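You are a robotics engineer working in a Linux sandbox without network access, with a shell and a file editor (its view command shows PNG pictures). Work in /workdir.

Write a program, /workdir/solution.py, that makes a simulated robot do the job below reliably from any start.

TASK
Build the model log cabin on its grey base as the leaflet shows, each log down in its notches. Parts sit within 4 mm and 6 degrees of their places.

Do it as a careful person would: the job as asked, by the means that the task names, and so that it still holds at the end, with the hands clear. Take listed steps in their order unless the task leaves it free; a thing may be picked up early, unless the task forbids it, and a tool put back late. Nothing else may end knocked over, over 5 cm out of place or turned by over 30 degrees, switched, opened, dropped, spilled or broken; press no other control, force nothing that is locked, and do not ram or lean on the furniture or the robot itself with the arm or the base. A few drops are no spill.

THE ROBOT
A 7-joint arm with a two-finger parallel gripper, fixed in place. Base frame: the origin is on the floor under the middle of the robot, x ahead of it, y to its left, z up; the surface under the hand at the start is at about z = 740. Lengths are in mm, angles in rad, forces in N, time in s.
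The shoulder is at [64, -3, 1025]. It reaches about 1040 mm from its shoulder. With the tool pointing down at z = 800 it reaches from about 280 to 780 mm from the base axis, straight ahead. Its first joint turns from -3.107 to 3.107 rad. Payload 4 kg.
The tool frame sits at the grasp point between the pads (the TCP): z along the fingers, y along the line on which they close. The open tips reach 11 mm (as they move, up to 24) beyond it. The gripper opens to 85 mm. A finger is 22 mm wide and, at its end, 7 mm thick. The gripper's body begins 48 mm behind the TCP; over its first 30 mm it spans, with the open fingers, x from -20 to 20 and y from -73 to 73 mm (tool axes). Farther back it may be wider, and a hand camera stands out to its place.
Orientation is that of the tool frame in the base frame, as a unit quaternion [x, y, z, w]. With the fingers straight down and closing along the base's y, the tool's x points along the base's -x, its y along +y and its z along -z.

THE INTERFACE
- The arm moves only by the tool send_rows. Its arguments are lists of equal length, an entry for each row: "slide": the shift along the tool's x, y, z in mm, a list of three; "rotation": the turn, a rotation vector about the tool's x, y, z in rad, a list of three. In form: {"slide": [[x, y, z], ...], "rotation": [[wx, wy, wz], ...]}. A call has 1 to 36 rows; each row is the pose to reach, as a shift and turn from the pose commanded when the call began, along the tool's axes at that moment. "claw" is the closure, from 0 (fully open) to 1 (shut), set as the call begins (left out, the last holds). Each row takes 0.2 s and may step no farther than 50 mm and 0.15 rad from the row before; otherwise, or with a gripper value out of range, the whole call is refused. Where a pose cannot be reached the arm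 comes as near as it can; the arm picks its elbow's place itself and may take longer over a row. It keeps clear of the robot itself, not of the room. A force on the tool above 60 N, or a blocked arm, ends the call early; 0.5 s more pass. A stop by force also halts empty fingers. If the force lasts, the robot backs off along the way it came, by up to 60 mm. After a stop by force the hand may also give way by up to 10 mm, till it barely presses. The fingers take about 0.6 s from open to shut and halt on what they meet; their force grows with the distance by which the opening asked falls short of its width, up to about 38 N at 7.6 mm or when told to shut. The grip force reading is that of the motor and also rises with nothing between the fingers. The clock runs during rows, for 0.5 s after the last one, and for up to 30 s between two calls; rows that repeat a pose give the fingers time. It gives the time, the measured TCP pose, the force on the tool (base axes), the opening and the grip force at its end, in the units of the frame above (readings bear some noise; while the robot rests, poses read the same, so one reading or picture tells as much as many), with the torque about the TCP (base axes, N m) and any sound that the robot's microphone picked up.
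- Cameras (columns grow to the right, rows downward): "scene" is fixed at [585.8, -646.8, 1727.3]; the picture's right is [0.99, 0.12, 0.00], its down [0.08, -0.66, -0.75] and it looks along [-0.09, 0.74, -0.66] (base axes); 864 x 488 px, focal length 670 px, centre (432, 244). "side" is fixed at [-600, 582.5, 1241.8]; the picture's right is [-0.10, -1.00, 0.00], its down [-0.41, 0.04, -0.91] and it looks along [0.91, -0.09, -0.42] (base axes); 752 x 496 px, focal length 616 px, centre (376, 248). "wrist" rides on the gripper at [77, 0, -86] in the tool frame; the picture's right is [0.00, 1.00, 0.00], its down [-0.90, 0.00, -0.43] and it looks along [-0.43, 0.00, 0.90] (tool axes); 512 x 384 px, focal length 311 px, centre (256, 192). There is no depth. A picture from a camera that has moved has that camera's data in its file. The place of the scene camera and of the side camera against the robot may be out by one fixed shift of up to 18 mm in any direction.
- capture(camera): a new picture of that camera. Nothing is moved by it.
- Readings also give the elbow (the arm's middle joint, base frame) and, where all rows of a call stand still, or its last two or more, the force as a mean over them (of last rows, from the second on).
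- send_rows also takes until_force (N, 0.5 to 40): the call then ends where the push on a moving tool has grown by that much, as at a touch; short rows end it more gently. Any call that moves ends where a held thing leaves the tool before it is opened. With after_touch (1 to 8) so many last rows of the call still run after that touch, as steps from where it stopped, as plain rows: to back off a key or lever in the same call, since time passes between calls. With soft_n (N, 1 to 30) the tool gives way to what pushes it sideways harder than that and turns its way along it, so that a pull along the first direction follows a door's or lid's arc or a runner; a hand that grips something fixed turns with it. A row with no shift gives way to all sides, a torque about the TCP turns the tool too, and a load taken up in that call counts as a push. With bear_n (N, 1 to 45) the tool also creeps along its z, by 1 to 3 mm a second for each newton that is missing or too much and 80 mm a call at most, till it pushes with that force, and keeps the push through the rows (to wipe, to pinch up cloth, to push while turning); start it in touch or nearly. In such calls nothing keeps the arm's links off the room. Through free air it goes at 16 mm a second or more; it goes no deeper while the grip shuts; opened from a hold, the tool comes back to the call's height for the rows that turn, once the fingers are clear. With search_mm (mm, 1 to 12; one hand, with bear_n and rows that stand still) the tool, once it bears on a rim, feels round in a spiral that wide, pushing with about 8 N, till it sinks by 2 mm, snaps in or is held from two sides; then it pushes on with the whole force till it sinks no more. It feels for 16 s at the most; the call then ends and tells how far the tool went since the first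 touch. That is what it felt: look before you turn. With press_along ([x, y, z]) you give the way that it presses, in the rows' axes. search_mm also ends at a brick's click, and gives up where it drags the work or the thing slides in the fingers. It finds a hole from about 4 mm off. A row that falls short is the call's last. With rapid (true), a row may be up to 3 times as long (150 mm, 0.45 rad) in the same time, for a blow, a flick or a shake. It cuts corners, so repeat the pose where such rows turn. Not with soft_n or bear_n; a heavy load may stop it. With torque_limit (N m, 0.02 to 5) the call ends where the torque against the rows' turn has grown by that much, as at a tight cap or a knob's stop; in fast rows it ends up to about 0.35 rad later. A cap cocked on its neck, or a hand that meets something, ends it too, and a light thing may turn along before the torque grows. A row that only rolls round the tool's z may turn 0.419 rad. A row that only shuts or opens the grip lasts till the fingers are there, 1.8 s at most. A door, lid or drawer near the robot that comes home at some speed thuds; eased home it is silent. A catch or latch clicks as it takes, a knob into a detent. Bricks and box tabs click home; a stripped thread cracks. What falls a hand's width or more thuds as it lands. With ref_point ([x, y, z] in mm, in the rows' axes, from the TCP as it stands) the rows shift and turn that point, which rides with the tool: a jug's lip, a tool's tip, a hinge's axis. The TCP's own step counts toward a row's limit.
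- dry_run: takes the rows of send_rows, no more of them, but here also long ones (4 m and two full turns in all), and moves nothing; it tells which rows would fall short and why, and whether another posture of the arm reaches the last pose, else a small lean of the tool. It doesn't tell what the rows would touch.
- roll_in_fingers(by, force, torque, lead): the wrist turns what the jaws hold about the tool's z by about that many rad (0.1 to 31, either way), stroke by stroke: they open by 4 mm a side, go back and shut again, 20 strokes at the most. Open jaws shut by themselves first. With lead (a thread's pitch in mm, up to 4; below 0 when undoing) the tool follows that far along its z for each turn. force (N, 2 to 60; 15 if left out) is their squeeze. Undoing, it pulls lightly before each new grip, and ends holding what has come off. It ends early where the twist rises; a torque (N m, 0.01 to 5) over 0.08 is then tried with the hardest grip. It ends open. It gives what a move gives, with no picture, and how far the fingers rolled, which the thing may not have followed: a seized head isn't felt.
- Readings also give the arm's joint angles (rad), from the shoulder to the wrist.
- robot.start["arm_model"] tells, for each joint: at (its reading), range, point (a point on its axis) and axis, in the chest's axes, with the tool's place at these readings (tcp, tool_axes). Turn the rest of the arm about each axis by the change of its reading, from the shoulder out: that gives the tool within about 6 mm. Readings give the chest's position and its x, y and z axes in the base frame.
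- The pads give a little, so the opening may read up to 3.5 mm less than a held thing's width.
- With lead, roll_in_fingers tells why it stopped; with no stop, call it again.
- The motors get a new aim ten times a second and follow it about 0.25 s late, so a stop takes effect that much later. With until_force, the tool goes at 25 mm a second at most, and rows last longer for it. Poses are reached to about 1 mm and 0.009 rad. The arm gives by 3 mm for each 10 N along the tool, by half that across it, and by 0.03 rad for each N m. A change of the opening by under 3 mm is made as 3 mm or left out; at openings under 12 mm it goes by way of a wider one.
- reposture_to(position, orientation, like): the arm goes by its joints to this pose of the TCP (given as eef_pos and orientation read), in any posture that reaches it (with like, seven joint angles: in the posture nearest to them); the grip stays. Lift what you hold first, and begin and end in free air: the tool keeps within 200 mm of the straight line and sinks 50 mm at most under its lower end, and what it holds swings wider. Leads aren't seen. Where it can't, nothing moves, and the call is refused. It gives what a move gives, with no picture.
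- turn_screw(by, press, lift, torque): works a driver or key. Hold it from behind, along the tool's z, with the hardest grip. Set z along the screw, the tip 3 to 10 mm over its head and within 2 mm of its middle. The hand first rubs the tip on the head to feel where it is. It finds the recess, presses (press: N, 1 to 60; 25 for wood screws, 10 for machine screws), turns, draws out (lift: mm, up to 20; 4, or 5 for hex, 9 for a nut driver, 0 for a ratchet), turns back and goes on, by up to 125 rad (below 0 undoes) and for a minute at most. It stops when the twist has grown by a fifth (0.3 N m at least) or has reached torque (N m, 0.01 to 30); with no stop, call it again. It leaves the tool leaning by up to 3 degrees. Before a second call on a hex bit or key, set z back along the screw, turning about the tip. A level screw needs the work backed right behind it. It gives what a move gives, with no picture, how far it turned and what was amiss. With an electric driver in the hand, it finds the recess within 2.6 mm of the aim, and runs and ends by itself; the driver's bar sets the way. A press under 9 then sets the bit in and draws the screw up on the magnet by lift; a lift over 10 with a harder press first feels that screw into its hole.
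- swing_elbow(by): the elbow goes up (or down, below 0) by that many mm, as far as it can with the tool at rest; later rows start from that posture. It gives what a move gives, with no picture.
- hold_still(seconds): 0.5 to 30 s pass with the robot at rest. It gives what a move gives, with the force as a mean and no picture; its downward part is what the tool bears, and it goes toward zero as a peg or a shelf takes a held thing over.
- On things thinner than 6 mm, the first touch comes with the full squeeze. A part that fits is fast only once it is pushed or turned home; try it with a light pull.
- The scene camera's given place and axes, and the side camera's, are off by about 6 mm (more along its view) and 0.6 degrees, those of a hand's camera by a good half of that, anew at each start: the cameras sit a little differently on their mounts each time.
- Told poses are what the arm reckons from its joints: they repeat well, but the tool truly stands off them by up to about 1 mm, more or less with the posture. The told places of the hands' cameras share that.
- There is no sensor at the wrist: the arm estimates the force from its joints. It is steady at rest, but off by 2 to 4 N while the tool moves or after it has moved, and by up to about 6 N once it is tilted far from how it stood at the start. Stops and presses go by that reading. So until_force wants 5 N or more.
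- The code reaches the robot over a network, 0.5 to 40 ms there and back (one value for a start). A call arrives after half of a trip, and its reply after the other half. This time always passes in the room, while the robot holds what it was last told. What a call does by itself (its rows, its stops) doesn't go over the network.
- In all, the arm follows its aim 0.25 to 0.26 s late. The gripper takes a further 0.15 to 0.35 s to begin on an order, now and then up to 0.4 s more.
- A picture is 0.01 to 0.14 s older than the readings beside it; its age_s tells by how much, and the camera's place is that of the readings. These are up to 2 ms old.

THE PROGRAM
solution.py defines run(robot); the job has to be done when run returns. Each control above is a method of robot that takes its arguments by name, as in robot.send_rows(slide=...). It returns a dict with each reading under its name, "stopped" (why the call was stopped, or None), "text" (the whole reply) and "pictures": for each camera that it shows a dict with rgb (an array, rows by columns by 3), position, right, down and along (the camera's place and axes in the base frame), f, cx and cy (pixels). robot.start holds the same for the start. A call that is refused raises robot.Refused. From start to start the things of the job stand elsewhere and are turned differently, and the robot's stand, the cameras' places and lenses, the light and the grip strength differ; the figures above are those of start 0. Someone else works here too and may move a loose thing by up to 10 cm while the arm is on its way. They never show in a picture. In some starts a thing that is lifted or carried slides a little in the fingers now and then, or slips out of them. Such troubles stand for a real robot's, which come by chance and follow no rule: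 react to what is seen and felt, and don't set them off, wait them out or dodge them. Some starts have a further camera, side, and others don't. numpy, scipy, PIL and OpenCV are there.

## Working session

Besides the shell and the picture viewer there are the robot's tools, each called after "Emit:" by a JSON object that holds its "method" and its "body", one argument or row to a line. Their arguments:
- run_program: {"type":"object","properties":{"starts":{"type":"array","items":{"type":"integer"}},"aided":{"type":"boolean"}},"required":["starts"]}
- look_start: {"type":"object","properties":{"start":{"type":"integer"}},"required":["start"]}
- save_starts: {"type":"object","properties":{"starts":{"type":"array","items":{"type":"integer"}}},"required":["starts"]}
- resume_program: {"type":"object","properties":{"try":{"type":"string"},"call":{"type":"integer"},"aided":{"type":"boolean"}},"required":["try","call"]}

Start 0 reads:
t: 0.0
eef_pos: [298.6, 349.3, 1002.3]
orientation: [0.0, 1.0, -0.001, 0.0]
ft_force: [0.0, 0.0, 0.0]
ft_torque: [0.0, 0.0, 0.0]
opening: 85.0
gripper_force: 0.0
joint angles: [0.958, 0.314, -0.016, 1.625, 0.005, 1.204, 2.168]
elbow: [138.9, 103.0, 1424.9]
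chest position: [0.1, -0.1, 1024.7]
chest axes: [[1.0, -0.0002, 0.0], [0.0002, 1.0, 0.0], [0.0, 0.0, 1.0]]
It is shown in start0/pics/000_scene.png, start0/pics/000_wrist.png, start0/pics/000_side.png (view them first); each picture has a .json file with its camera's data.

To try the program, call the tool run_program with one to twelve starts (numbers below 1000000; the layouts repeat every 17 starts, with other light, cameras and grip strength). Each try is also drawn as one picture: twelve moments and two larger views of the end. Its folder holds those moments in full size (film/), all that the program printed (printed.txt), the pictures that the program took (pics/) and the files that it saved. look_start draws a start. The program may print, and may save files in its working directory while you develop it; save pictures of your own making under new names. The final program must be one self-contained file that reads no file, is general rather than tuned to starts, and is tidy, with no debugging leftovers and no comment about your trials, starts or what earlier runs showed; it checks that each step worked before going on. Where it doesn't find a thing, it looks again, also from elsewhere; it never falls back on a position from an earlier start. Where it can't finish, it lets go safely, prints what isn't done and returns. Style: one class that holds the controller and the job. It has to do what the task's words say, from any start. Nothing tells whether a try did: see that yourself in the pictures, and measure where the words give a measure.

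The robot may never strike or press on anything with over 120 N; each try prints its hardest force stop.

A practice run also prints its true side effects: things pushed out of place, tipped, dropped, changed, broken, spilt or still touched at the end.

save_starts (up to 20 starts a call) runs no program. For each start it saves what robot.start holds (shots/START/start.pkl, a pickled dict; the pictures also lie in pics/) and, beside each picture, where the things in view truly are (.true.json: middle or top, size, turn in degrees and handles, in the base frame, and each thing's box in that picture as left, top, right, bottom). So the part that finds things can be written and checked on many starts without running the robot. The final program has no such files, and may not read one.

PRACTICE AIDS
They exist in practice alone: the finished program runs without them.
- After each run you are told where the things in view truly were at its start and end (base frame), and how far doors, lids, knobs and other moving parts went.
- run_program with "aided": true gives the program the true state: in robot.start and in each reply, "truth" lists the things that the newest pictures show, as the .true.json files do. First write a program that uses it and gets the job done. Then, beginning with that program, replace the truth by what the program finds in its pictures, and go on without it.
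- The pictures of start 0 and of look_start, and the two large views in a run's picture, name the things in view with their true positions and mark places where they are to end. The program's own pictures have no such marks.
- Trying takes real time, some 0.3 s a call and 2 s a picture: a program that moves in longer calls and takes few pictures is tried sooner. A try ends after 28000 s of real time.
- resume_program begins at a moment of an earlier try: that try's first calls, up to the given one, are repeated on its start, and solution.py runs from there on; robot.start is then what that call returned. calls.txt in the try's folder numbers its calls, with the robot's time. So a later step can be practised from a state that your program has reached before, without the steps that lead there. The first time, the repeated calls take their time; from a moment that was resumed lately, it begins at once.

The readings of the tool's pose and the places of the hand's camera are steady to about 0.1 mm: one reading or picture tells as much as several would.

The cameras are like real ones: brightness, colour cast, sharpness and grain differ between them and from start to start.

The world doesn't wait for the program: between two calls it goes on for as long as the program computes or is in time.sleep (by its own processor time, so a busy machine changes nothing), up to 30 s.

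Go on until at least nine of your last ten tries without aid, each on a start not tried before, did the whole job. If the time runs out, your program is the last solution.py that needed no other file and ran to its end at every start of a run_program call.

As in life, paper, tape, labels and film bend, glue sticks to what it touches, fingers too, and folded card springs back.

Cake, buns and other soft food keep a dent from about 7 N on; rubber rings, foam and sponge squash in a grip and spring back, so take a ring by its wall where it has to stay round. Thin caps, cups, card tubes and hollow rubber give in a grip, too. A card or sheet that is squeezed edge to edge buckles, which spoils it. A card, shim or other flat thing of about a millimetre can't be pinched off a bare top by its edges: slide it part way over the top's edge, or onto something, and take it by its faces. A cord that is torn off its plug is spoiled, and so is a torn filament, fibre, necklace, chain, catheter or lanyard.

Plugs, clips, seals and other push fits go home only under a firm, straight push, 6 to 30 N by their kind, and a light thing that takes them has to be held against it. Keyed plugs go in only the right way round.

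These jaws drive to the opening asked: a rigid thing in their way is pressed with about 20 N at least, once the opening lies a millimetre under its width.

```bash
cd /workdir; ls -laR . | head -50; cat start0/pics/*.json; nproc; python3 --version; free -g
```

```text
.:
total 16
drwxr-xr-x  4 agent agent 4096 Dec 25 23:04 .
drwxr-xr-x 22 root  root  4096 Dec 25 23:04 ..
drwxr-xr-x  2 agent agent 4096 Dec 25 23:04 pics
drwxr-xr-x  3 agent agent 4096 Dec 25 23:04 start0

./pics:
total 8
drwxr-xr-x 2 agent agent 4096 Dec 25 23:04 .
drwxr-xr-x 4 agent agent 4096 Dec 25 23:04 ..

./start0:
total 12
drwxr-xr-x 3 agent agent 4096 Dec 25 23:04 .
drwxr-xr-x 4 agent agent 4096 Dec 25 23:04 ..
drwxr-xr-x 2 agent agent 4096 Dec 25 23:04 pics

./start0/pics:
total 1396
drwxr-xr-x 2 agent agent   4096 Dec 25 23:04 .
drwxr-xr-x 3 agent agent   4096 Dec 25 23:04 ..
-rw-r--r-- 1 agent agent    195 Jan  1  1970 000_scene.json
-rw-r--r-- 1 agent agent 609926 Jan  1  1970 000_scene.png
-rw-r--r-- 1 agent agent    197 Jan  1  1970 000_side.json
-rw-r--r-- 1 agent agent 527321 Jan  1  1970 000_side.png
-rw-r--r-- 1 agent agent    194 Jan  1  1970 000_wrist.json
-rw-r--r-- 1 agent agent 270262 Jan  1  1970 000_wrist.png
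{"position": [585.8, -646.8, 1727.3], "right": [0.9924, 0.1234, 0.0], "down": [0.0818, -0.658, -0.7486], "along": [-0.0924, 0.7428, -0.6631], "f": 670.4, "cx": 432.0, "cy": 244.0, "age_s": 0.086}{"position": [-600.0, 582.5, 1241.8], "right": [-0.0953, -0.9954, 0.0], "down": [-0.414, 0.0396, -0.9094], "along": [0.9053, -0.0867, -0.4159], "f": 616.4, "cx": 376.0, "cy": 248.0, "age_s": 0.091}{"position": [221.3, 349.3, 1088.5], "right": [-0.001, 1.0, -0.0018], "down": [0.9024, 0.0017, 0.4308], "along": [0.4308, -0.0011, -0.9024], "f": 310.6, "cx": 256.0, "cy": 192.0, "age_s": 0.047}2
Python 3.13.15
               total        used        free      shared  buff/cache   available
Mem:               3           0           3           0           0           3
Swap:              0           0           0
```

View /workdir/start0/pics/000_scene.png

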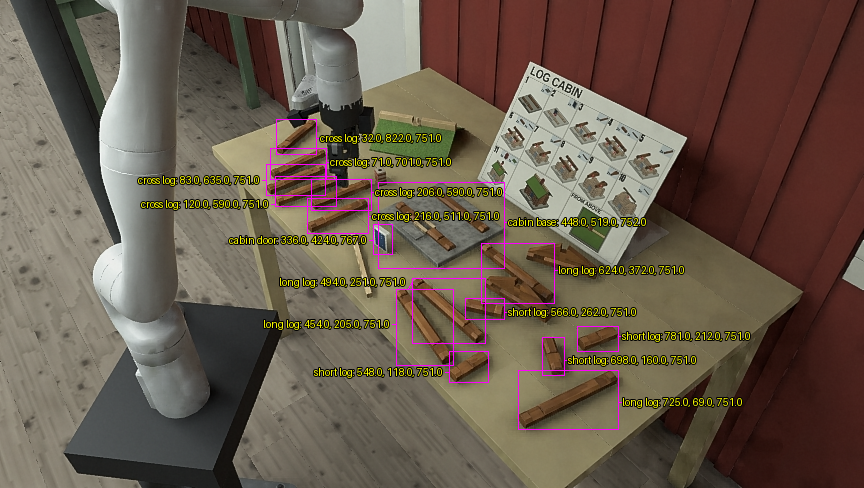

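View /workdir/start0/pics/000_wrist.png

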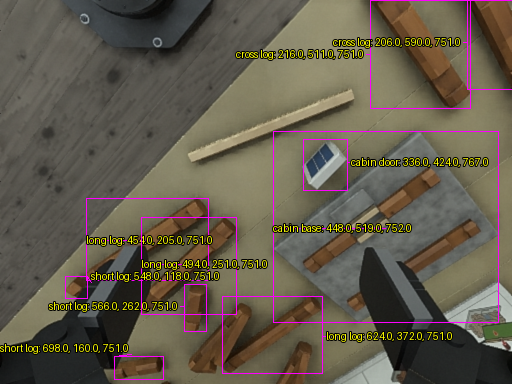

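View /workdir/start0/pics/000_side.png

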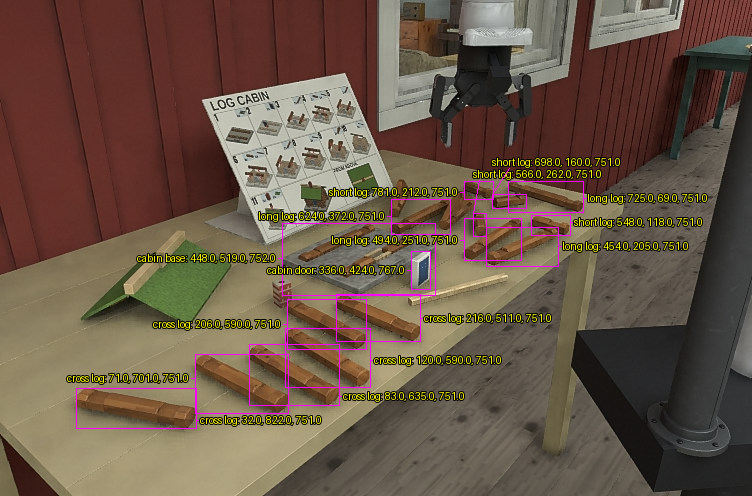

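Emit:
{"method": "save_starts", "body": {
  "starts": [0,1,2,3,4,5,6,7,8,9,10,11,12,13,14,15,16]
}}

```text
shots/0: start.pkl, pics/000_scene.true.json, pics/000_wrist.true.json, pics/000_side.true.json
shots/1: start.pkl, pics/000_scene.true.json, pics/000_wrist.true.json, pics/000_side.true.json
shots/2: start.pkl, pics/000_scene.true.json, pics/000_wrist.true.json, pics/000_side.true.json
shots/3: start.pkl, pics/000_scene.true.json, pics/000_wrist.true.json, pics/000_side.true.json
shots/4: start.pkl, pics/000_scene.true.json, pics/000_wrist.true.json, pics/000_side.true.json
shots/5: start.pkl, pics/000_scene.true.json, pics/000_wrist.true.json, pics/000_side.true.json
shots/6: start.pkl, pics/000_scene.true.json, pics/000_wrist.true.json, pics/000_side.true.json
shots/7: start.pkl, pics/000_scene.true.json, pics/000_wrist.true.json, pics/000_side.true.json
shots/8: start.pkl, pics/000_scene.true.json, pics/000_wrist.true.json, pics/000_side.true.json
shots/9: start.pkl, pics/000_scene.true.json, pics/000_wrist.true.json, pics/000_side.true.json
shots/10: start.pkl, pics/000_scene.true.json, pics/000_wrist.true.json, pics/000_side.true.json
shots/11: start.pkl, pics/000_scene.true.json, pics/000_wrist.true.json, pics/000_side.true.json
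shots/12: start.pkl, pics/000_scene.true.json, pics/000_wrist.true.json, pics/000_side.true.json
shots/13: start.pkl, pics/000_scene.true.json, pics/000_wrist.true.json, pics/000_side.true.json
shots/14: start.pkl, pics/000_scene.true.json, pics/000_wrist.true.json, pics/000_side.true.json
shots/15: start.pkl, pics/000_scene.true.json, pics/000_wrist.true.json, pics/000_side.true.json
shots/16: start.pkl, pics/000_scene.true.json, pics/000_wrist.true.json, pics/000_side.true.json
```

```bash
cd /workdir; ls -la shots/0 shots/0/pics; cat shots/0/pics/000_scene.true.json; echo; python3 -c "
import pickle
d=pickle.load(open('shots/0/start.pkl','rb'))
for k,v in d.items():
    if k!='pictures': print(k,v)
print({k:{a:(b if a!='rgb' else b.shape) for a,b in v.items()} for k,v in d['pictures'].items()})
"; pip list 2>/dev/null
```

```text
shots/0:
total 2920
drwxr-xr-x  3 agent agent    4096 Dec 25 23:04 .
drwxr-xr-x 19 agent agent    4096 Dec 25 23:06 ..
drwxr-xr-x  2 agent agent    4096 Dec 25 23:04 pics
-rw-r--r--  1 agent agent 2976758 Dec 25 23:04 start.pkl

shots/0/pics:
total 1400
drwxr-xr-x 2 agent agent   4096 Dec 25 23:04 .
drwxr-xr-x 3 agent agent   4096 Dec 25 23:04 ..
-rw-r--r-- 1 agent agent    195 Jan  1  1970 000_scene.json
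-rw-r--r-- 1 agent agent 605785 Jan  1  1970 000_scene.png
-rw-r--r-- 1 agent agent   2724 Jan  1  1970 000_scene.true.json
-rw-r--r-- 1 agent agent    197 Jan  1  1970 000_side.json
-rw-r--r-- 1 agent agent 522602 Jan  1  1970 000_side.png
-rw-r--r-- 1 agent agent   2723 Jan  1  1970 000_side.true.json
-rw-r--r-- 1 agent agent    194 Jan  1  1970 000_wrist.json
-rw-r--r-- 1 agent agent 266245 Jan  1  1970 000_wrist.png
-rw-r--r-- 1 agent agent   2542 Jan  1  1970 000_wrist.true.json
{"time_s": 0.0, "things": [{"name": "cabin base", "centre": [448.0, 519.0, 752.0], "size": [224.0, 188.0, 25.0], "yaw": -45.0, "tilt": 0, "foot_top_z": [740.0, 765.0], "box": [378, 182, 504, 268]}, {"name": "cabin door", "centre": [336.0, 424.0, 767.0], "size": [44.0, 12.0, 54.0], "yaw": -39.0, "tilt": 0, "foot_top_z": [740.0, 794.0], "box": [373, 224, 392, 254]}, {"name": "cross log", "centre": [216.0, 511.0, 751.0], "size": [148.0, 22.0, 22.0], "yaw": -135.0, "tilt": 0, "foot_top_z": [740.0, 762.0], "box": [307, 198, 368, 233]}, {"name": "cross log", "centre": [206.0, 590.0, 751.0], "size": [148.0, 22.0, 22.0], "yaw": 42.0, "tilt": 0, "foot_top_z": [740.0, 762.0], "box": [311, 179, 371, 210]}, {"name": "long log", "centre": [454.0, 205.0, 751.0], "size": [192.0, 22.0, 22.0], "yaw": 125.0, "tilt": 0, "foot_top_z": [740.0, 762.0], "box": [396, 289, 453, 365]}, {"name": "short log", "centre": [781.0, 212.0, 751.0], "size": [73.0, 22.0, 22.0], "yaw": -148.0, "tilt": 0, "foot_top_z": [740.0, 762.0], "box": [577, 326, 618, 351]}, {"name": "short log", "centre": [566.0, 262.0, 751.0], "size": [73.0, 22.0, 22.0], "yaw": -11.0, "tilt": 0, "foot_top_z": [740.0, 762.0], "box": [465, 298, 504, 319]}, {"name": "cross log", "centre": [120.0, 590.0, 751.0], "size": [148.0, 22.0, 22.0], "yaw": -140.0, "tilt":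 0, "foot_top_z": [740.0, 762.0], "box": [275, 176, 336, 206]}, {"name": "cross log", "centre": [83.0, 635.0, 751.0], "size": [148.0, 22.0, 22.0], "yaw": 44.0, "tilt": 0, "foot_top_z": [740.0, 762.0], "box": [266, 164, 325, 195]}, {"name": "long log", "centre": [494.0, 251.0, 751.0], "size": [192.0, 22.0, 22.0], "yaw": -44.0, "tilt": 0, "foot_top_z": [740.0, 762.0], "box": [412, 278, 485, 343]}, {"name": "short log", "centre": [548.0, 118.0, 751.0], "size": [73.0, 22.0, 22.0], "yaw": -136.0, "tilt": 0, "foot_top_z": [740.0, 762.0], "box": [449, 351, 488, 382]}, {"name": "short log", "centre": [698.0, 160.0, 751.0], "size": [73.0, 22.0, 22.0], "yaw": -76.0, "tilt": 0, "foot_top_z": [740.0, 762.0], "box": [542, 337, 564, 375]}, {"name": "cross log", "centre": [71.0, 701.0, 751.0], "size": [148.0, 22.0, 22.0], "yaw": 49.0, "tilt": 0, "foot_top_z": [740.0, 762.0], "box": [270, 148, 326, 179]}, {"name": "cross log", "centre": [32.0, 822.0, 751.0], "size": [148.0, 22.0, 22.0], "yaw": -110.0, "tilt": 0, "foot_top_z": [740.0, 762.0], "box": [276, 119, 316, 154]}, {"name": "long log", "centre": [624.0, 372.0, 751.0], "size": [192.0, 22.0, 22.0], "yaw": 136.0, "tilt": 0, "foot_top_z": [740.0, 762.0], "box": [481, 243, 554, 303]}, {"name": "long log", "centre": [725.0, 69.0, 751.0], "size": [192.0, 22.0, 22.0], "yaw": -145.0, "tilt": 0, "foot_top_z": [740.0, 762.0], "box": [518, 370, 618, 429]}]}
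stopped None
text t: 0.0
eef_pos: [298.6, 349.3, 1002.3]
orientation: [0.0, 1.0, -0.001, 0.0]
ft_force: [0.0, 0.0, 0.0]
ft_torque: [0.0, 0.0, 0.0]
opening: 85.0
gripper_force: 0.0
joint angles: [0.958, 0.314, -0.016, 1.625, 0.005, 1.204, 2.168]
elbow: [138.9, 103.0, 1424.9]
chest position: [0.1, -0.1, 1024.7]
chest axes: [[1.0, -0.0002, 0.0], [0.0002, 1.0, 0.0], [0.0, 0.0, 1.0]]
t 0.0
eef_pos [298.6, 349.3, 1002.3]
orientation [0.0, 1.0, -0.001, 0.0]
ft_force [0.0, 0.0, 0.0]
ft_torque [0.0, 0.0, 0.0]
opening 85.0
gripper_force 0.0
joint angles [0.958, 0.314, -0.016, 1.625, 0.005, 1.204, 2.168]
elbow [138.9, 103.0, 1424.9]
chest position [0.1, -0.1, 1024.7]
chest axes [[1.0, -0.0002, 0.0], [0.0002, 1.0, 0.0], [0.0, 0.0, 1.0]]
arm_model {'at': [0.95836, 0.31433, -0.01484, 1.62438, 0.00593, 1.2034, 2.16683], 'range': [[-3.05433, 3.05433], [-2.19911, 2.19911], [-3.05433, 3.05433], [0.03491, 2.53073], [-3.05433, 3.05433], [-2.04204, 2.04204], [-3.05433, 3.05433]], 'point': [[60.0, 0.0, -128.4], [64.4, -3.1, 0.0], [107.0, 46.5, 200.1], [139.2, 103.3, 400.2], [243.2, 267.8, 325.2], [298.5, 349.6, 287.1], [298.5, 349.6, 119.7]], 'axis': [[0.0, 0.0, 1.0], [-0.8182, 0.5749, 0.0], [-0.1778, -0.253, -0.951], [-0.8262, 0.5633, 0.0046], [-0.5242, -0.7719, 0.3597], [-0.8274, 0.5615, -0.0009], [-0.0005, 0.001, 1.0]], 'slides': [False, False, False, False, False, False, False], 'tcp': [298.5, 349.4, -22.4], 'tool_axes': [[-1.0, 0.0002, -0.0005], [0.0002, 1.0, -0.001], [0.0005, -0.001, -1.0]]}
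{'scene': {'position': array([ 585.8, -646.8, 1727.3]), 'right': array([0.9924, 0.1234, 0.    ]), 'down': array([ 0.0818, -0.658 , -0.7486]), 'along': array([-0.0924,  0.7428, -0.6631]), 'f': 670.4, 'cx': 432.0, 'cy': 244.0, 'age_s': 0.086, 'rgb': (488, 864, 3)}, 'wrist': {'position': array([ 221.3,  349.3, 1088.5]), 'right': array([-0.001 ,  1.    , -0.0018]), 'down': array([0.9024, 0.0017, 0.4308]), 'along': array([ 0.4308, -0.0011, -0.9024]), 'f': 310.6, 'cx': 256.0, 'cy': 192.0, 'age_s': 0.047, 'rgb': (384, 512, 3)}, 'side': {'position': array([-600. ,  582.5, 1241.8]), 'right': array([-0.0953, -0.9954,  0.    ]), 'down': array([-0.414 ,  0.0396, -0.9094]), 'along': array([ 0.9053, -0.0867, -0.4159]), 'f': 616.4, 'cx': 376.0, 'cy': 248.0, 'age_s': 0.091, 'rgb': (496, 752, 3)}}
```

View /workdir/tmp/a.png

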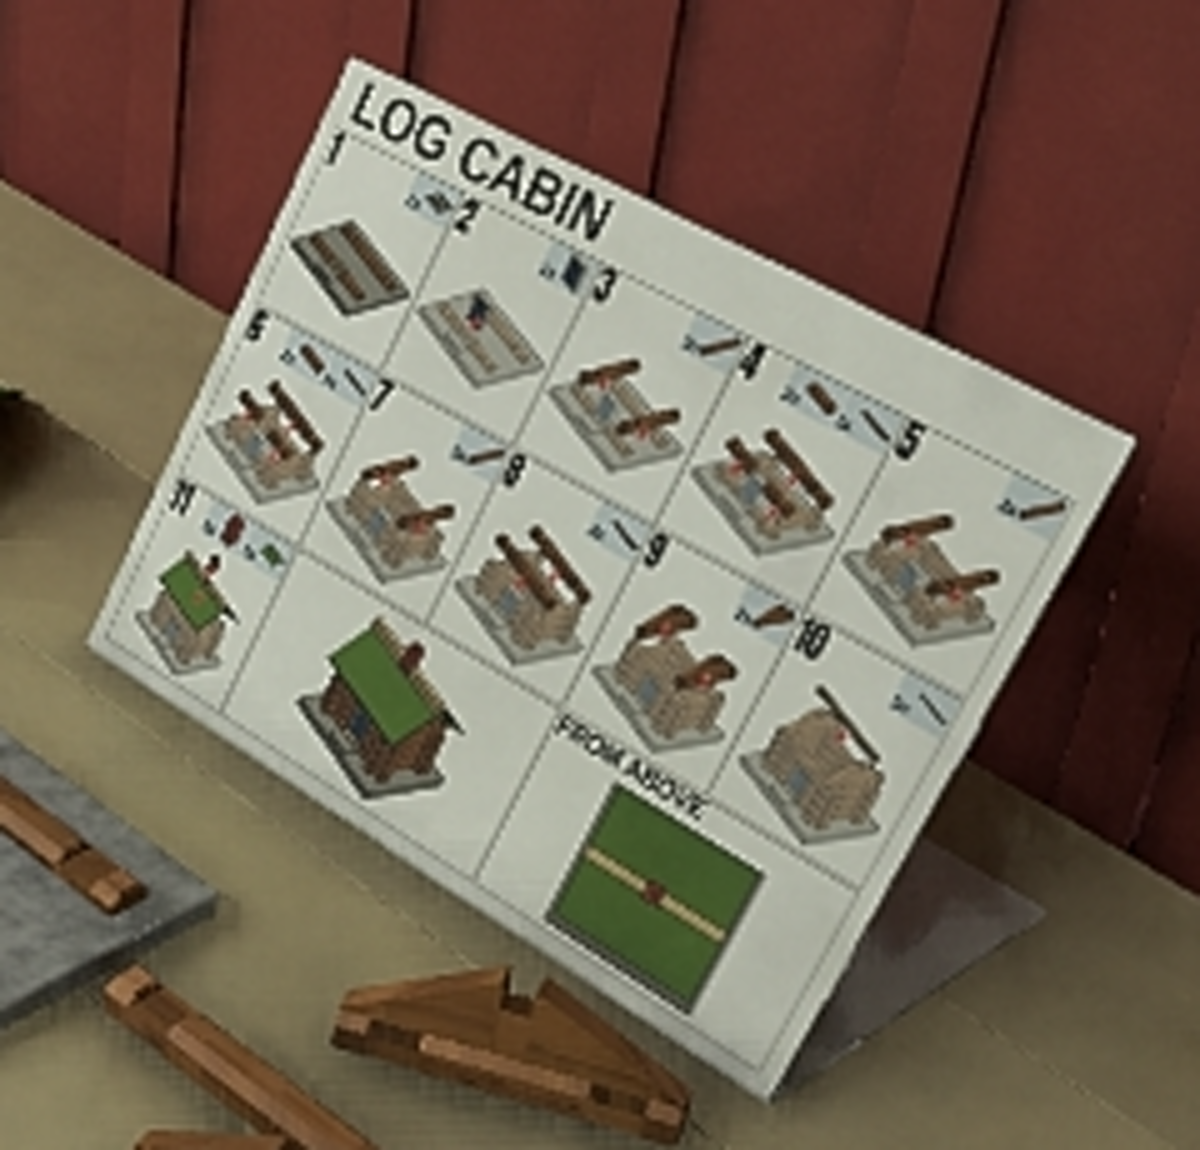

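View /workdir/tmp/b.png

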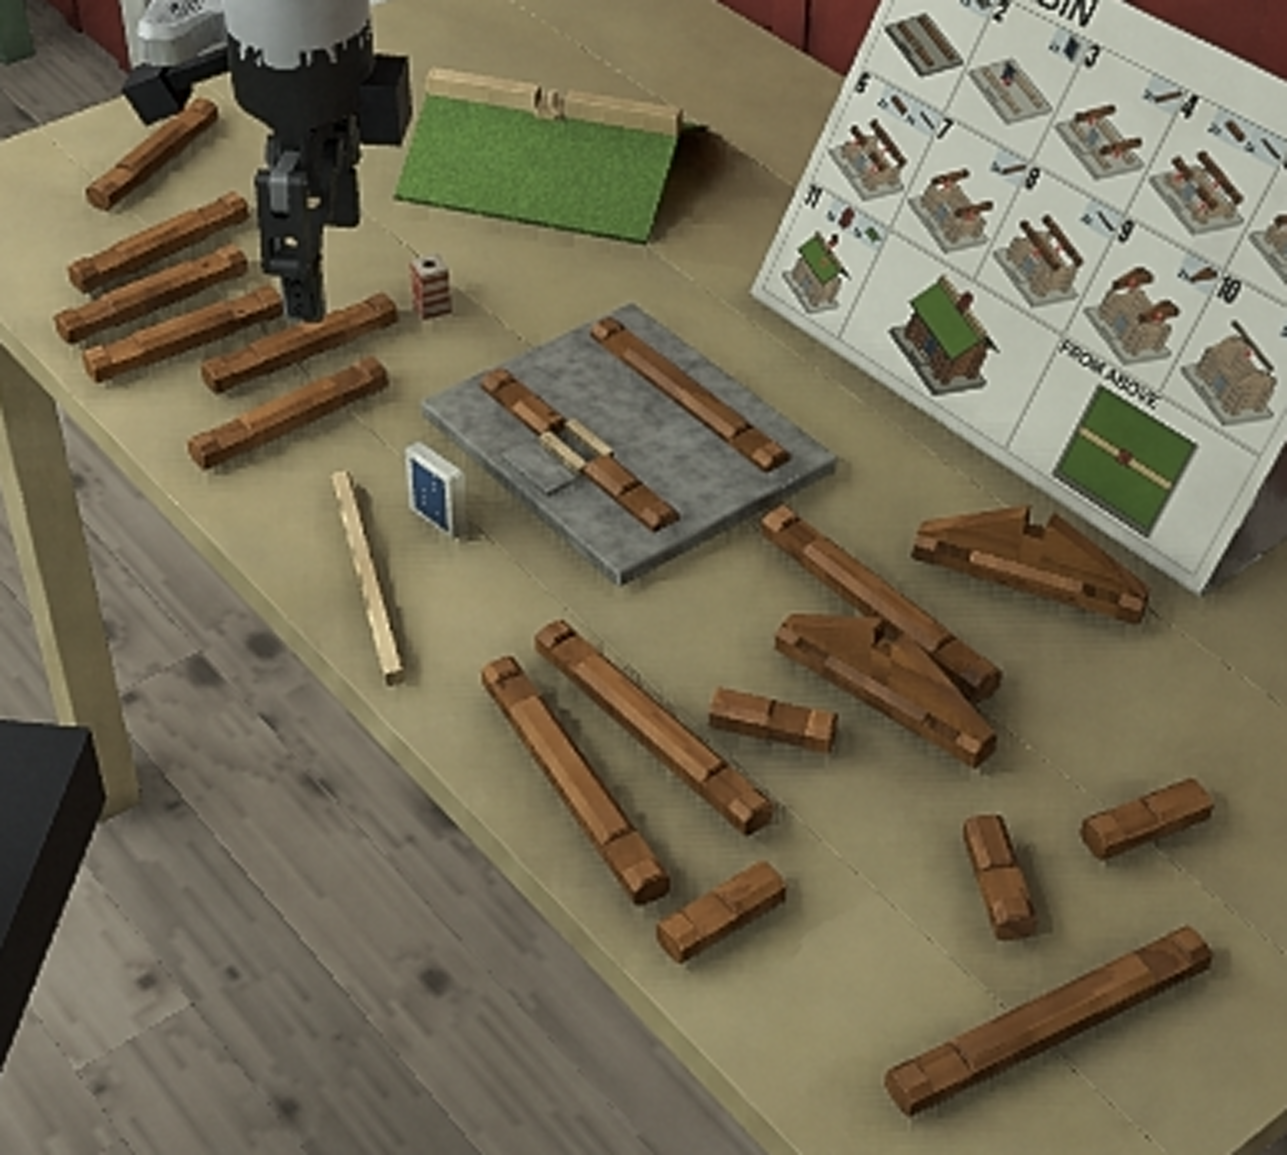

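```bash
cd /workdir; python3 -c "
import cv2,numpy as np
for g in range(5):
    ims=[cv2.imread(f'shots/{i}/pics/000_scene.png') for i in range(1+g*4,min(17,5+g*4))]
    if not ims: break
    print([i.shape for i in ims])
    H=max(i.shape[0] for i in ims);W=max(i.shape[1] for i in ims)
    ims=[cv2.copyMakeBorder(i,0,H-i.shape[0],0,W-i.shape[1],0) for i in ims]
    cv2.imwrite(f'tmp/g{g}.png',np.vstack([np.hstack(ims[:2]),np.hstack(ims[2:])]))
"
python3 - <<'E'
import json,pickle,collections
for i in range(17):
    d=pickle.load(open(f'/workdir/shots/{i}/start.pkl','rb'))
    th={}
    for c in ('scene','side','wrist'):
        try: t=json.load(open(f'/workdir/shots/{i}/pics/000_{c}.true.json'))['things']
        except: continue
        for x in t: th[(x['name'],tuple(x['centre']))]=x
    print(i,d['eef_pos'],d['orientation'],d['chest position'],list(d['pictures']),{k:(v['f'],v['rgb'].shape) for k,v in d['pictures'].items()})
    print('   ',collections.Counter((x['name'],tuple(x['size'])) for x in th.values()))
    print('   ',[(x['centre'],x['yaw']) for x in th.values() if 'base' in x['name']], d['pictures']['scene']['position'])
E
```

```text
[(488, 864, 3), (488, 864, 3), (488, 864, 3), (488, 864, 3)]
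[(488, 864, 3), (488, 864, 3), (488, 864, 3), (488, 864, 3)]
[(488, 864, 3), (488, 864, 3), (488, 864, 3), (488, 864, 3)]
[(488, 864, 3), (488, 864, 3), (488, 864, 3), (488, 864, 3)]
0 [298.6, 349.3, 1002.3] [0.0, 1.0, -0.001, 0.0] [0.1, -0.1, 1024.7] ['scene', 'wrist', 'side'] {'scene': (670.4, (488, 864, 3)), 'wrist': (310.6, (384, 512, 3)), 'side': (616.4, (496, 752, 3))}
    Counter({('cross log', (148.0, 22.0, 22.0)): 6, ('long log', (192.0, 22.0, 22.0)): 4, ('short log', (73.0, 22.0, 22.0)): 4, ('cabin base', (224.0, 188.0, 25.0)): 1, ('cabin door', (44.0, 12.0, 54.0)): 1})
    [([448.0, 519.0, 752.0], -45.0)] [ 585.8 -646.8 1727.3]
1 [440.9, 301.6, 1053.4] [0.0, 1.0, 0.0, 0.0] [-0.1, 0.1, 1024.9] ['scene', 'wrist', 'side'] {'scene': (668.2, (488, 864, 3)), 'wrist': (310.6, (384, 512, 3)), 'side': (679.8, (496, 752, 3))}
    Counter({('cross log', (148.0, 22.0, 22.0)): 6, ('long log', (192.0, 22.0, 22.0)): 4, ('short log', (73.0, 22.0, 22.0)): 4, ('cabin base', (224.0, 188.0, 25.0)): 1, ('cabin door', (44.0, 12.0, 54.0)): 1})
    [([492.0, 355.0, 752.0], -39.0)] [ 538.  -633.6 1979.3]
2 [448.7, 98.6, 1088.7] [0.0, 1.0, 0.0, 0.001] [0.0, -0.0, 1024.8] ['scene', 'wrist', 'side'] {'scene': (480.6, (488, 864, 3)), 'wrist': (310.6, (384, 512, 3)), 'side': (681.4, (496, 752, 3))}
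    Counter({('cross log', (148.0, 22.0, 22.0)): 6, ('long log', (192.0, 22.0, 22.0)): 4, ('short log', (73.0, 22.0, 22.0)): 4, ('cabin base', (224.0, 188.0, 25.0)): 1, ('cabin door', (44.0, 12.0, 54.0)): 1})
    [([476.0, 360.0, 752.0], -36.0)] [-274.   548.6 1571.5]
3 [434.4, 326.0, 1055.3] [0.0, 1.0, 0.0, 0.0] [0.1, -0.2, 1024.9] ['scene', 'wrist', 'side'] {'scene': (433.2, (488, 864, 3)), 'wrist': (310.6, (384, 512, 3)), 'side': (589.2, (496, 752, 3))}
    Counter({('cross log', (148.0, 22.0, 22.0)): 6, ('long log', (192.0, 22.0, 22.0)): 4, ('short log', (73.0, 22.0, 22.0)): 4, ('cabin base', (224.0, 188.0, 25.0)): 1, ('cabin door', (44.0, 12.0, 54.0)): 1})
    [([709.0, 25.0, 752.0], -4.0)] [ 369.8 -804.6 1566.1]
4 [543.3, -26.5, 992.5] [0.0, 1.0, 0.001, 0.003] [-0.0, -0.0, 1024.7] ['scene', 'wrist', 'side'] {'scene': (664.5, (488, 864, 3)), 'wrist': (310.6, (384, 512, 3)), 'side': (595.7, (496, 752, 3))}
    Counter({('cross log', (148.0, 22.0, 22.0)): 6, ('long log', (192.0, 22.0, 22.0)): 4, ('short log', (73.0, 22.0, 22.0)): 4, ('cabin base', (224.0, 188.0, 25.0)): 1, ('cabin door', (44.0, 12.0, 54.0)): 1})
    [([724.0, 124.0, 752.0], 95.0)] [-126.3  617.4 1463.3]
5 [136.7, 439.1, 993.9] [0.001, 1.0, 0.0, 0.0] [-0.1, -0.0, 1024.7] ['scene', 'wrist', 'side'] {'scene': (655.2, (488, 864, 3)), 'wrist': (310.6, (384, 512, 3)), 'side': (681.4, (496, 752, 3))}
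    Counter({('cross log', (148.0, 22.0, 22.0)): 6, ('long log', (192.0, 22.0, 22.0)): 4, ('short log', (73.0, 22.0, 22.0)): 4, ('cabin base', (224.0, 188.0, 25.0)): 1, ('cabin door', (44.0, 12.0, 54.0)): 1})
    [([437.0, 513.0, 752.0], 150.0)] [ 521.  -565.2 1900.5]
6 [457.4, 144.1, 998.2] [0.001, 1.0, 0.0, 0.001] [-0.2, -0.1, 1024.8] ['scene', 'wrist', 'side'] {'scene': (665.9, (488, 864, 3)), 'wrist': (310.6, (384, 512, 3)), 'side': (681.4, (496, 752, 3))}
    Counter({('cross log', (148.0, 22.0, 22.0)): 6, ('long log', (192.0, 22.0, 22.0)): 4, ('short log', (73.0, 22.0, 22.0)): 4, ('cabin base', (224.0, 188.0, 25.0)): 1, ('cabin door', (44.0, 12.0, 54.0)): 1})
    [([482.0, 495.0, 752.0], 134.0)] [-478.6  879.9 1784.1]
7 [457.3, 45.5, 1076.7] [0.0, 1.0, 0.002, 0.0] [-0.2, -0.1, 1024.7] ['scene', 'wrist', 'side'] {'scene': (493.4, (488, 864, 3)), 'wrist': (310.6, (384, 512, 3)), 'side': (681.4, (496, 752, 3))}
    Counter({('cross log', (148.0, 22.0, 22.0)): 6, ('long log', (192.0, 22.0, 22.0)): 4, ('short log', (73.0, 22.0, 22.0)): 4, ('cabin base', (224.0, 188.0, 25.0)): 1, ('cabin door', (44.0, 12.0, 54.0)): 1})
    [([570.0, 422.0, 752.0], -46.0)] [-328.   618.  1492.2]
8 [462.1, 257.6, 1056.4] [0.0, 1.0, 0.0, 0.0] [0.1, 0.0, 1024.8] ['scene', 'wrist', 'side'] {'scene': (440.9, (488, 864, 3)), 'wrist': (310.6, (384, 512, 3)), 'side': (681.4, (496, 752, 3))}
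    Counter({('cross log', (148.0, 22.0, 22.0)): 6, ('long log', (192.0, 22.0, 22.0)): 4, ('short log', (73.0, 22.0, 22.0)): 4, ('cabin base', (224.0, 188.0, 25.0)): 1, ('cabin door', (44.0, 12.0, 54.0)): 1})
    [([562.0, 102.0, 752.0], -97.0)] [ 247.9 -685.2 1556.3]
9 [264.4, 375.8, 1066.3] [0.0, 1.0, 0.0, 0.0] [0.1, -0.1, 1024.9] ['scene', 'wrist', 'side'] {'scene': (624.1, (488, 864, 3)), 'wrist': (310.6, (384, 512, 3)), 'side': (570.8, (496, 752, 3))}
    Counter({('cross log', (148.0, 22.0, 22.0)): 6, ('long log', (192.0, 22.0, 22.0)): 4, ('short log', (73.0, 22.0, 22.0)): 4, ('cabin base', (224.0, 188.0, 25.0)): 1, ('cabin door', (44.0, 12.0, 54.0)): 1})
    [([514.0, 468.0, 752.0], -47.0)] [ 972.9 -610.  1685.8]
10 [69.8, 369.7, 1072.7] [0.001, 1.0, 0.0, 0.0] [0.2, -0.1, 1024.7] ['scene', 'wrist', 'side'] {'scene': (489.6, (488, 864, 3)), 'wrist': (310.6, (384, 512, 3)), 'side': (681.4, (496, 752, 3))}
    Counter({('cross log', (148.0, 22.0, 22.0)): 6, ('long log', (192.0, 22.0, 22.0)): 4, ('short log', (73.0, 22.0, 22.0)): 4, ('cabin base', (224.0, 188.0, 25.0)): 1, ('cabin door', (44.0, 12.0, 54.0)): 1})
    [([388.0, 442.0, 752.0], 46.0)] [ 574.8 -369.7 1548.3]
11 [459.6, 5.8, 1083.8] [0.0, 1.0, 0.0, 0.0] [0.0, -0.1, 1024.7] ['scene', 'wrist', 'side'] {'scene': (471.9, (488, 864, 3)), 'wrist': (310.6, (384, 512, 3)), 'side': (594.7, (496, 752, 3))}
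    Counter({('cross log', (148.0, 22.0, 22.0)): 6, ('long log', (192.0, 22.0, 22.0)): 4, ('short log', (73.0, 22.0, 22.0)): 4, ('cabin base', (224.0, 188.0, 25.0)): 1, ('cabin door', (44.0, 12.0, 54.0)): 1})
    [([636.0, 86.0, 752.0], -83.0)] [ 250.7  936.3 1499.1]
12 [447.7, 104.8, 1088.2] [0.0, 1.0, 0.0, 0.0] [0.2, -0.2, 1024.9] ['scene', 'wrist', 'side'] {'scene': (670.4, (488, 864, 3)), 'wrist': (310.6, (384, 512, 3)), 'side': (566.9, (496, 752, 3))}
    Counter({('cross log', (148.0, 22.0, 22.0)): 6, ('long log', (192.0, 22.0, 22.0)): 4, ('short log', (73.0, 22.0, 22.0)): 4, ('cabin base', (224.0, 188.0, 25.0)): 1, ('cabin door', (44.0, 12.0, 54.0)): 1})
    [([509.0, 446.0, 752.0], -47.0)] [-914.   507.4 1919.9]
13 [424.0, 176.0, 1083.4] [0.0, 1.0, -0.001, 0.0] [-0.1, -0.0, 1024.8] ['scene', 'wrist', 'side'] {'scene': (414.9, (488, 864, 3)), 'wrist': (310.6, (384, 512, 3)), 'side': (615.6, (496, 752, 3))}
    Counter({('cross log', (148.0, 22.0, 22.0)): 6, ('long log', (192.0, 22.0, 22.0)): 4, ('short log', (73.0, 22.0, 22.0)): 4, ('cabin base', (224.0, 188.0, 25.0)): 1, ('cabin door', (44.0, 12.0, 54.0)): 1})
    [([477.0, 425.0, 752.0], -50.0)] [-191.1  638.6 1688. ]
14 [118.1, 444.2, 1022.5] [0.0, 1.0, 0.001, 0.001] [0.1, 0.0, 1025.0] ['scene', 'wrist', 'side'] {'scene': (633.4, (488, 864, 3)), 'wrist': (310.6, (384, 512, 3)), 'side': (681.4, (496, 752, 3))}
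    Counter({('cross log', (148.0, 22.0, 22.0)): 6, ('long log', (192.0, 22.0, 22.0)): 4, ('short log', (73.0, 22.0, 22.0)): 4, ('cabin base', (224.0, 188.0, 25.0)): 1, ('cabin door', (44.0, 12.0, 54.0)): 1})
    [([419.0, 448.0, 752.0], -134.0)] [ 878.2 -716.1 1632.4]
15 [535.0, -90.3, 1009.4] [0.0, 1.0, 0.001, -0.001] [-0.0, -0.3, 1024.8] ['scene', 'wrist', 'side'] {'scene': (612.8, (488, 864, 3)), 'wrist': (310.6, (384, 512, 3)), 'side': (585.5, (496, 752, 3))}
    Counter({('cross log', (148.0, 22.0, 22.0)): 6, ('long log', (192.0, 22.0, 22.0)): 4, ('short log', (73.0, 22.0, 22.0)): 4, ('cabin base', (224.0, 188.0, 25.0)): 1, ('cabin door', (44.0, 12.0, 54.0)): 1})
    [([601.0, 27.0, 752.0], 173.0)] [-123.4  668.  1424.6]
16 [272.5, 370.5, 1044.3] [0.0, 1.0, 0.0, 0.0] [-0.1, -0.1, 1024.9] ['scene', 'wrist', 'side'] {'scene': (433.6, (488, 864, 3)), 'wrist': (310.6, (384, 512, 3)), 'side': (681.4, (496, 752, 3))}
    Counter({('cross log', (148.0, 22.0, 22.0)): 6, ('long log', (192.0, 22.0, 22.0)): 4, ('short log', (73.0, 22.0, 22.0)): 4, ('cabin base', (224.0, 188.0, 25.0)): 1, ('cabin door', (44.0, 12.0, 54.0)): 1})
    [([763.0, 76.0, 752.0], -95.0)] [ 467.8 -562.8 1695.3]
```

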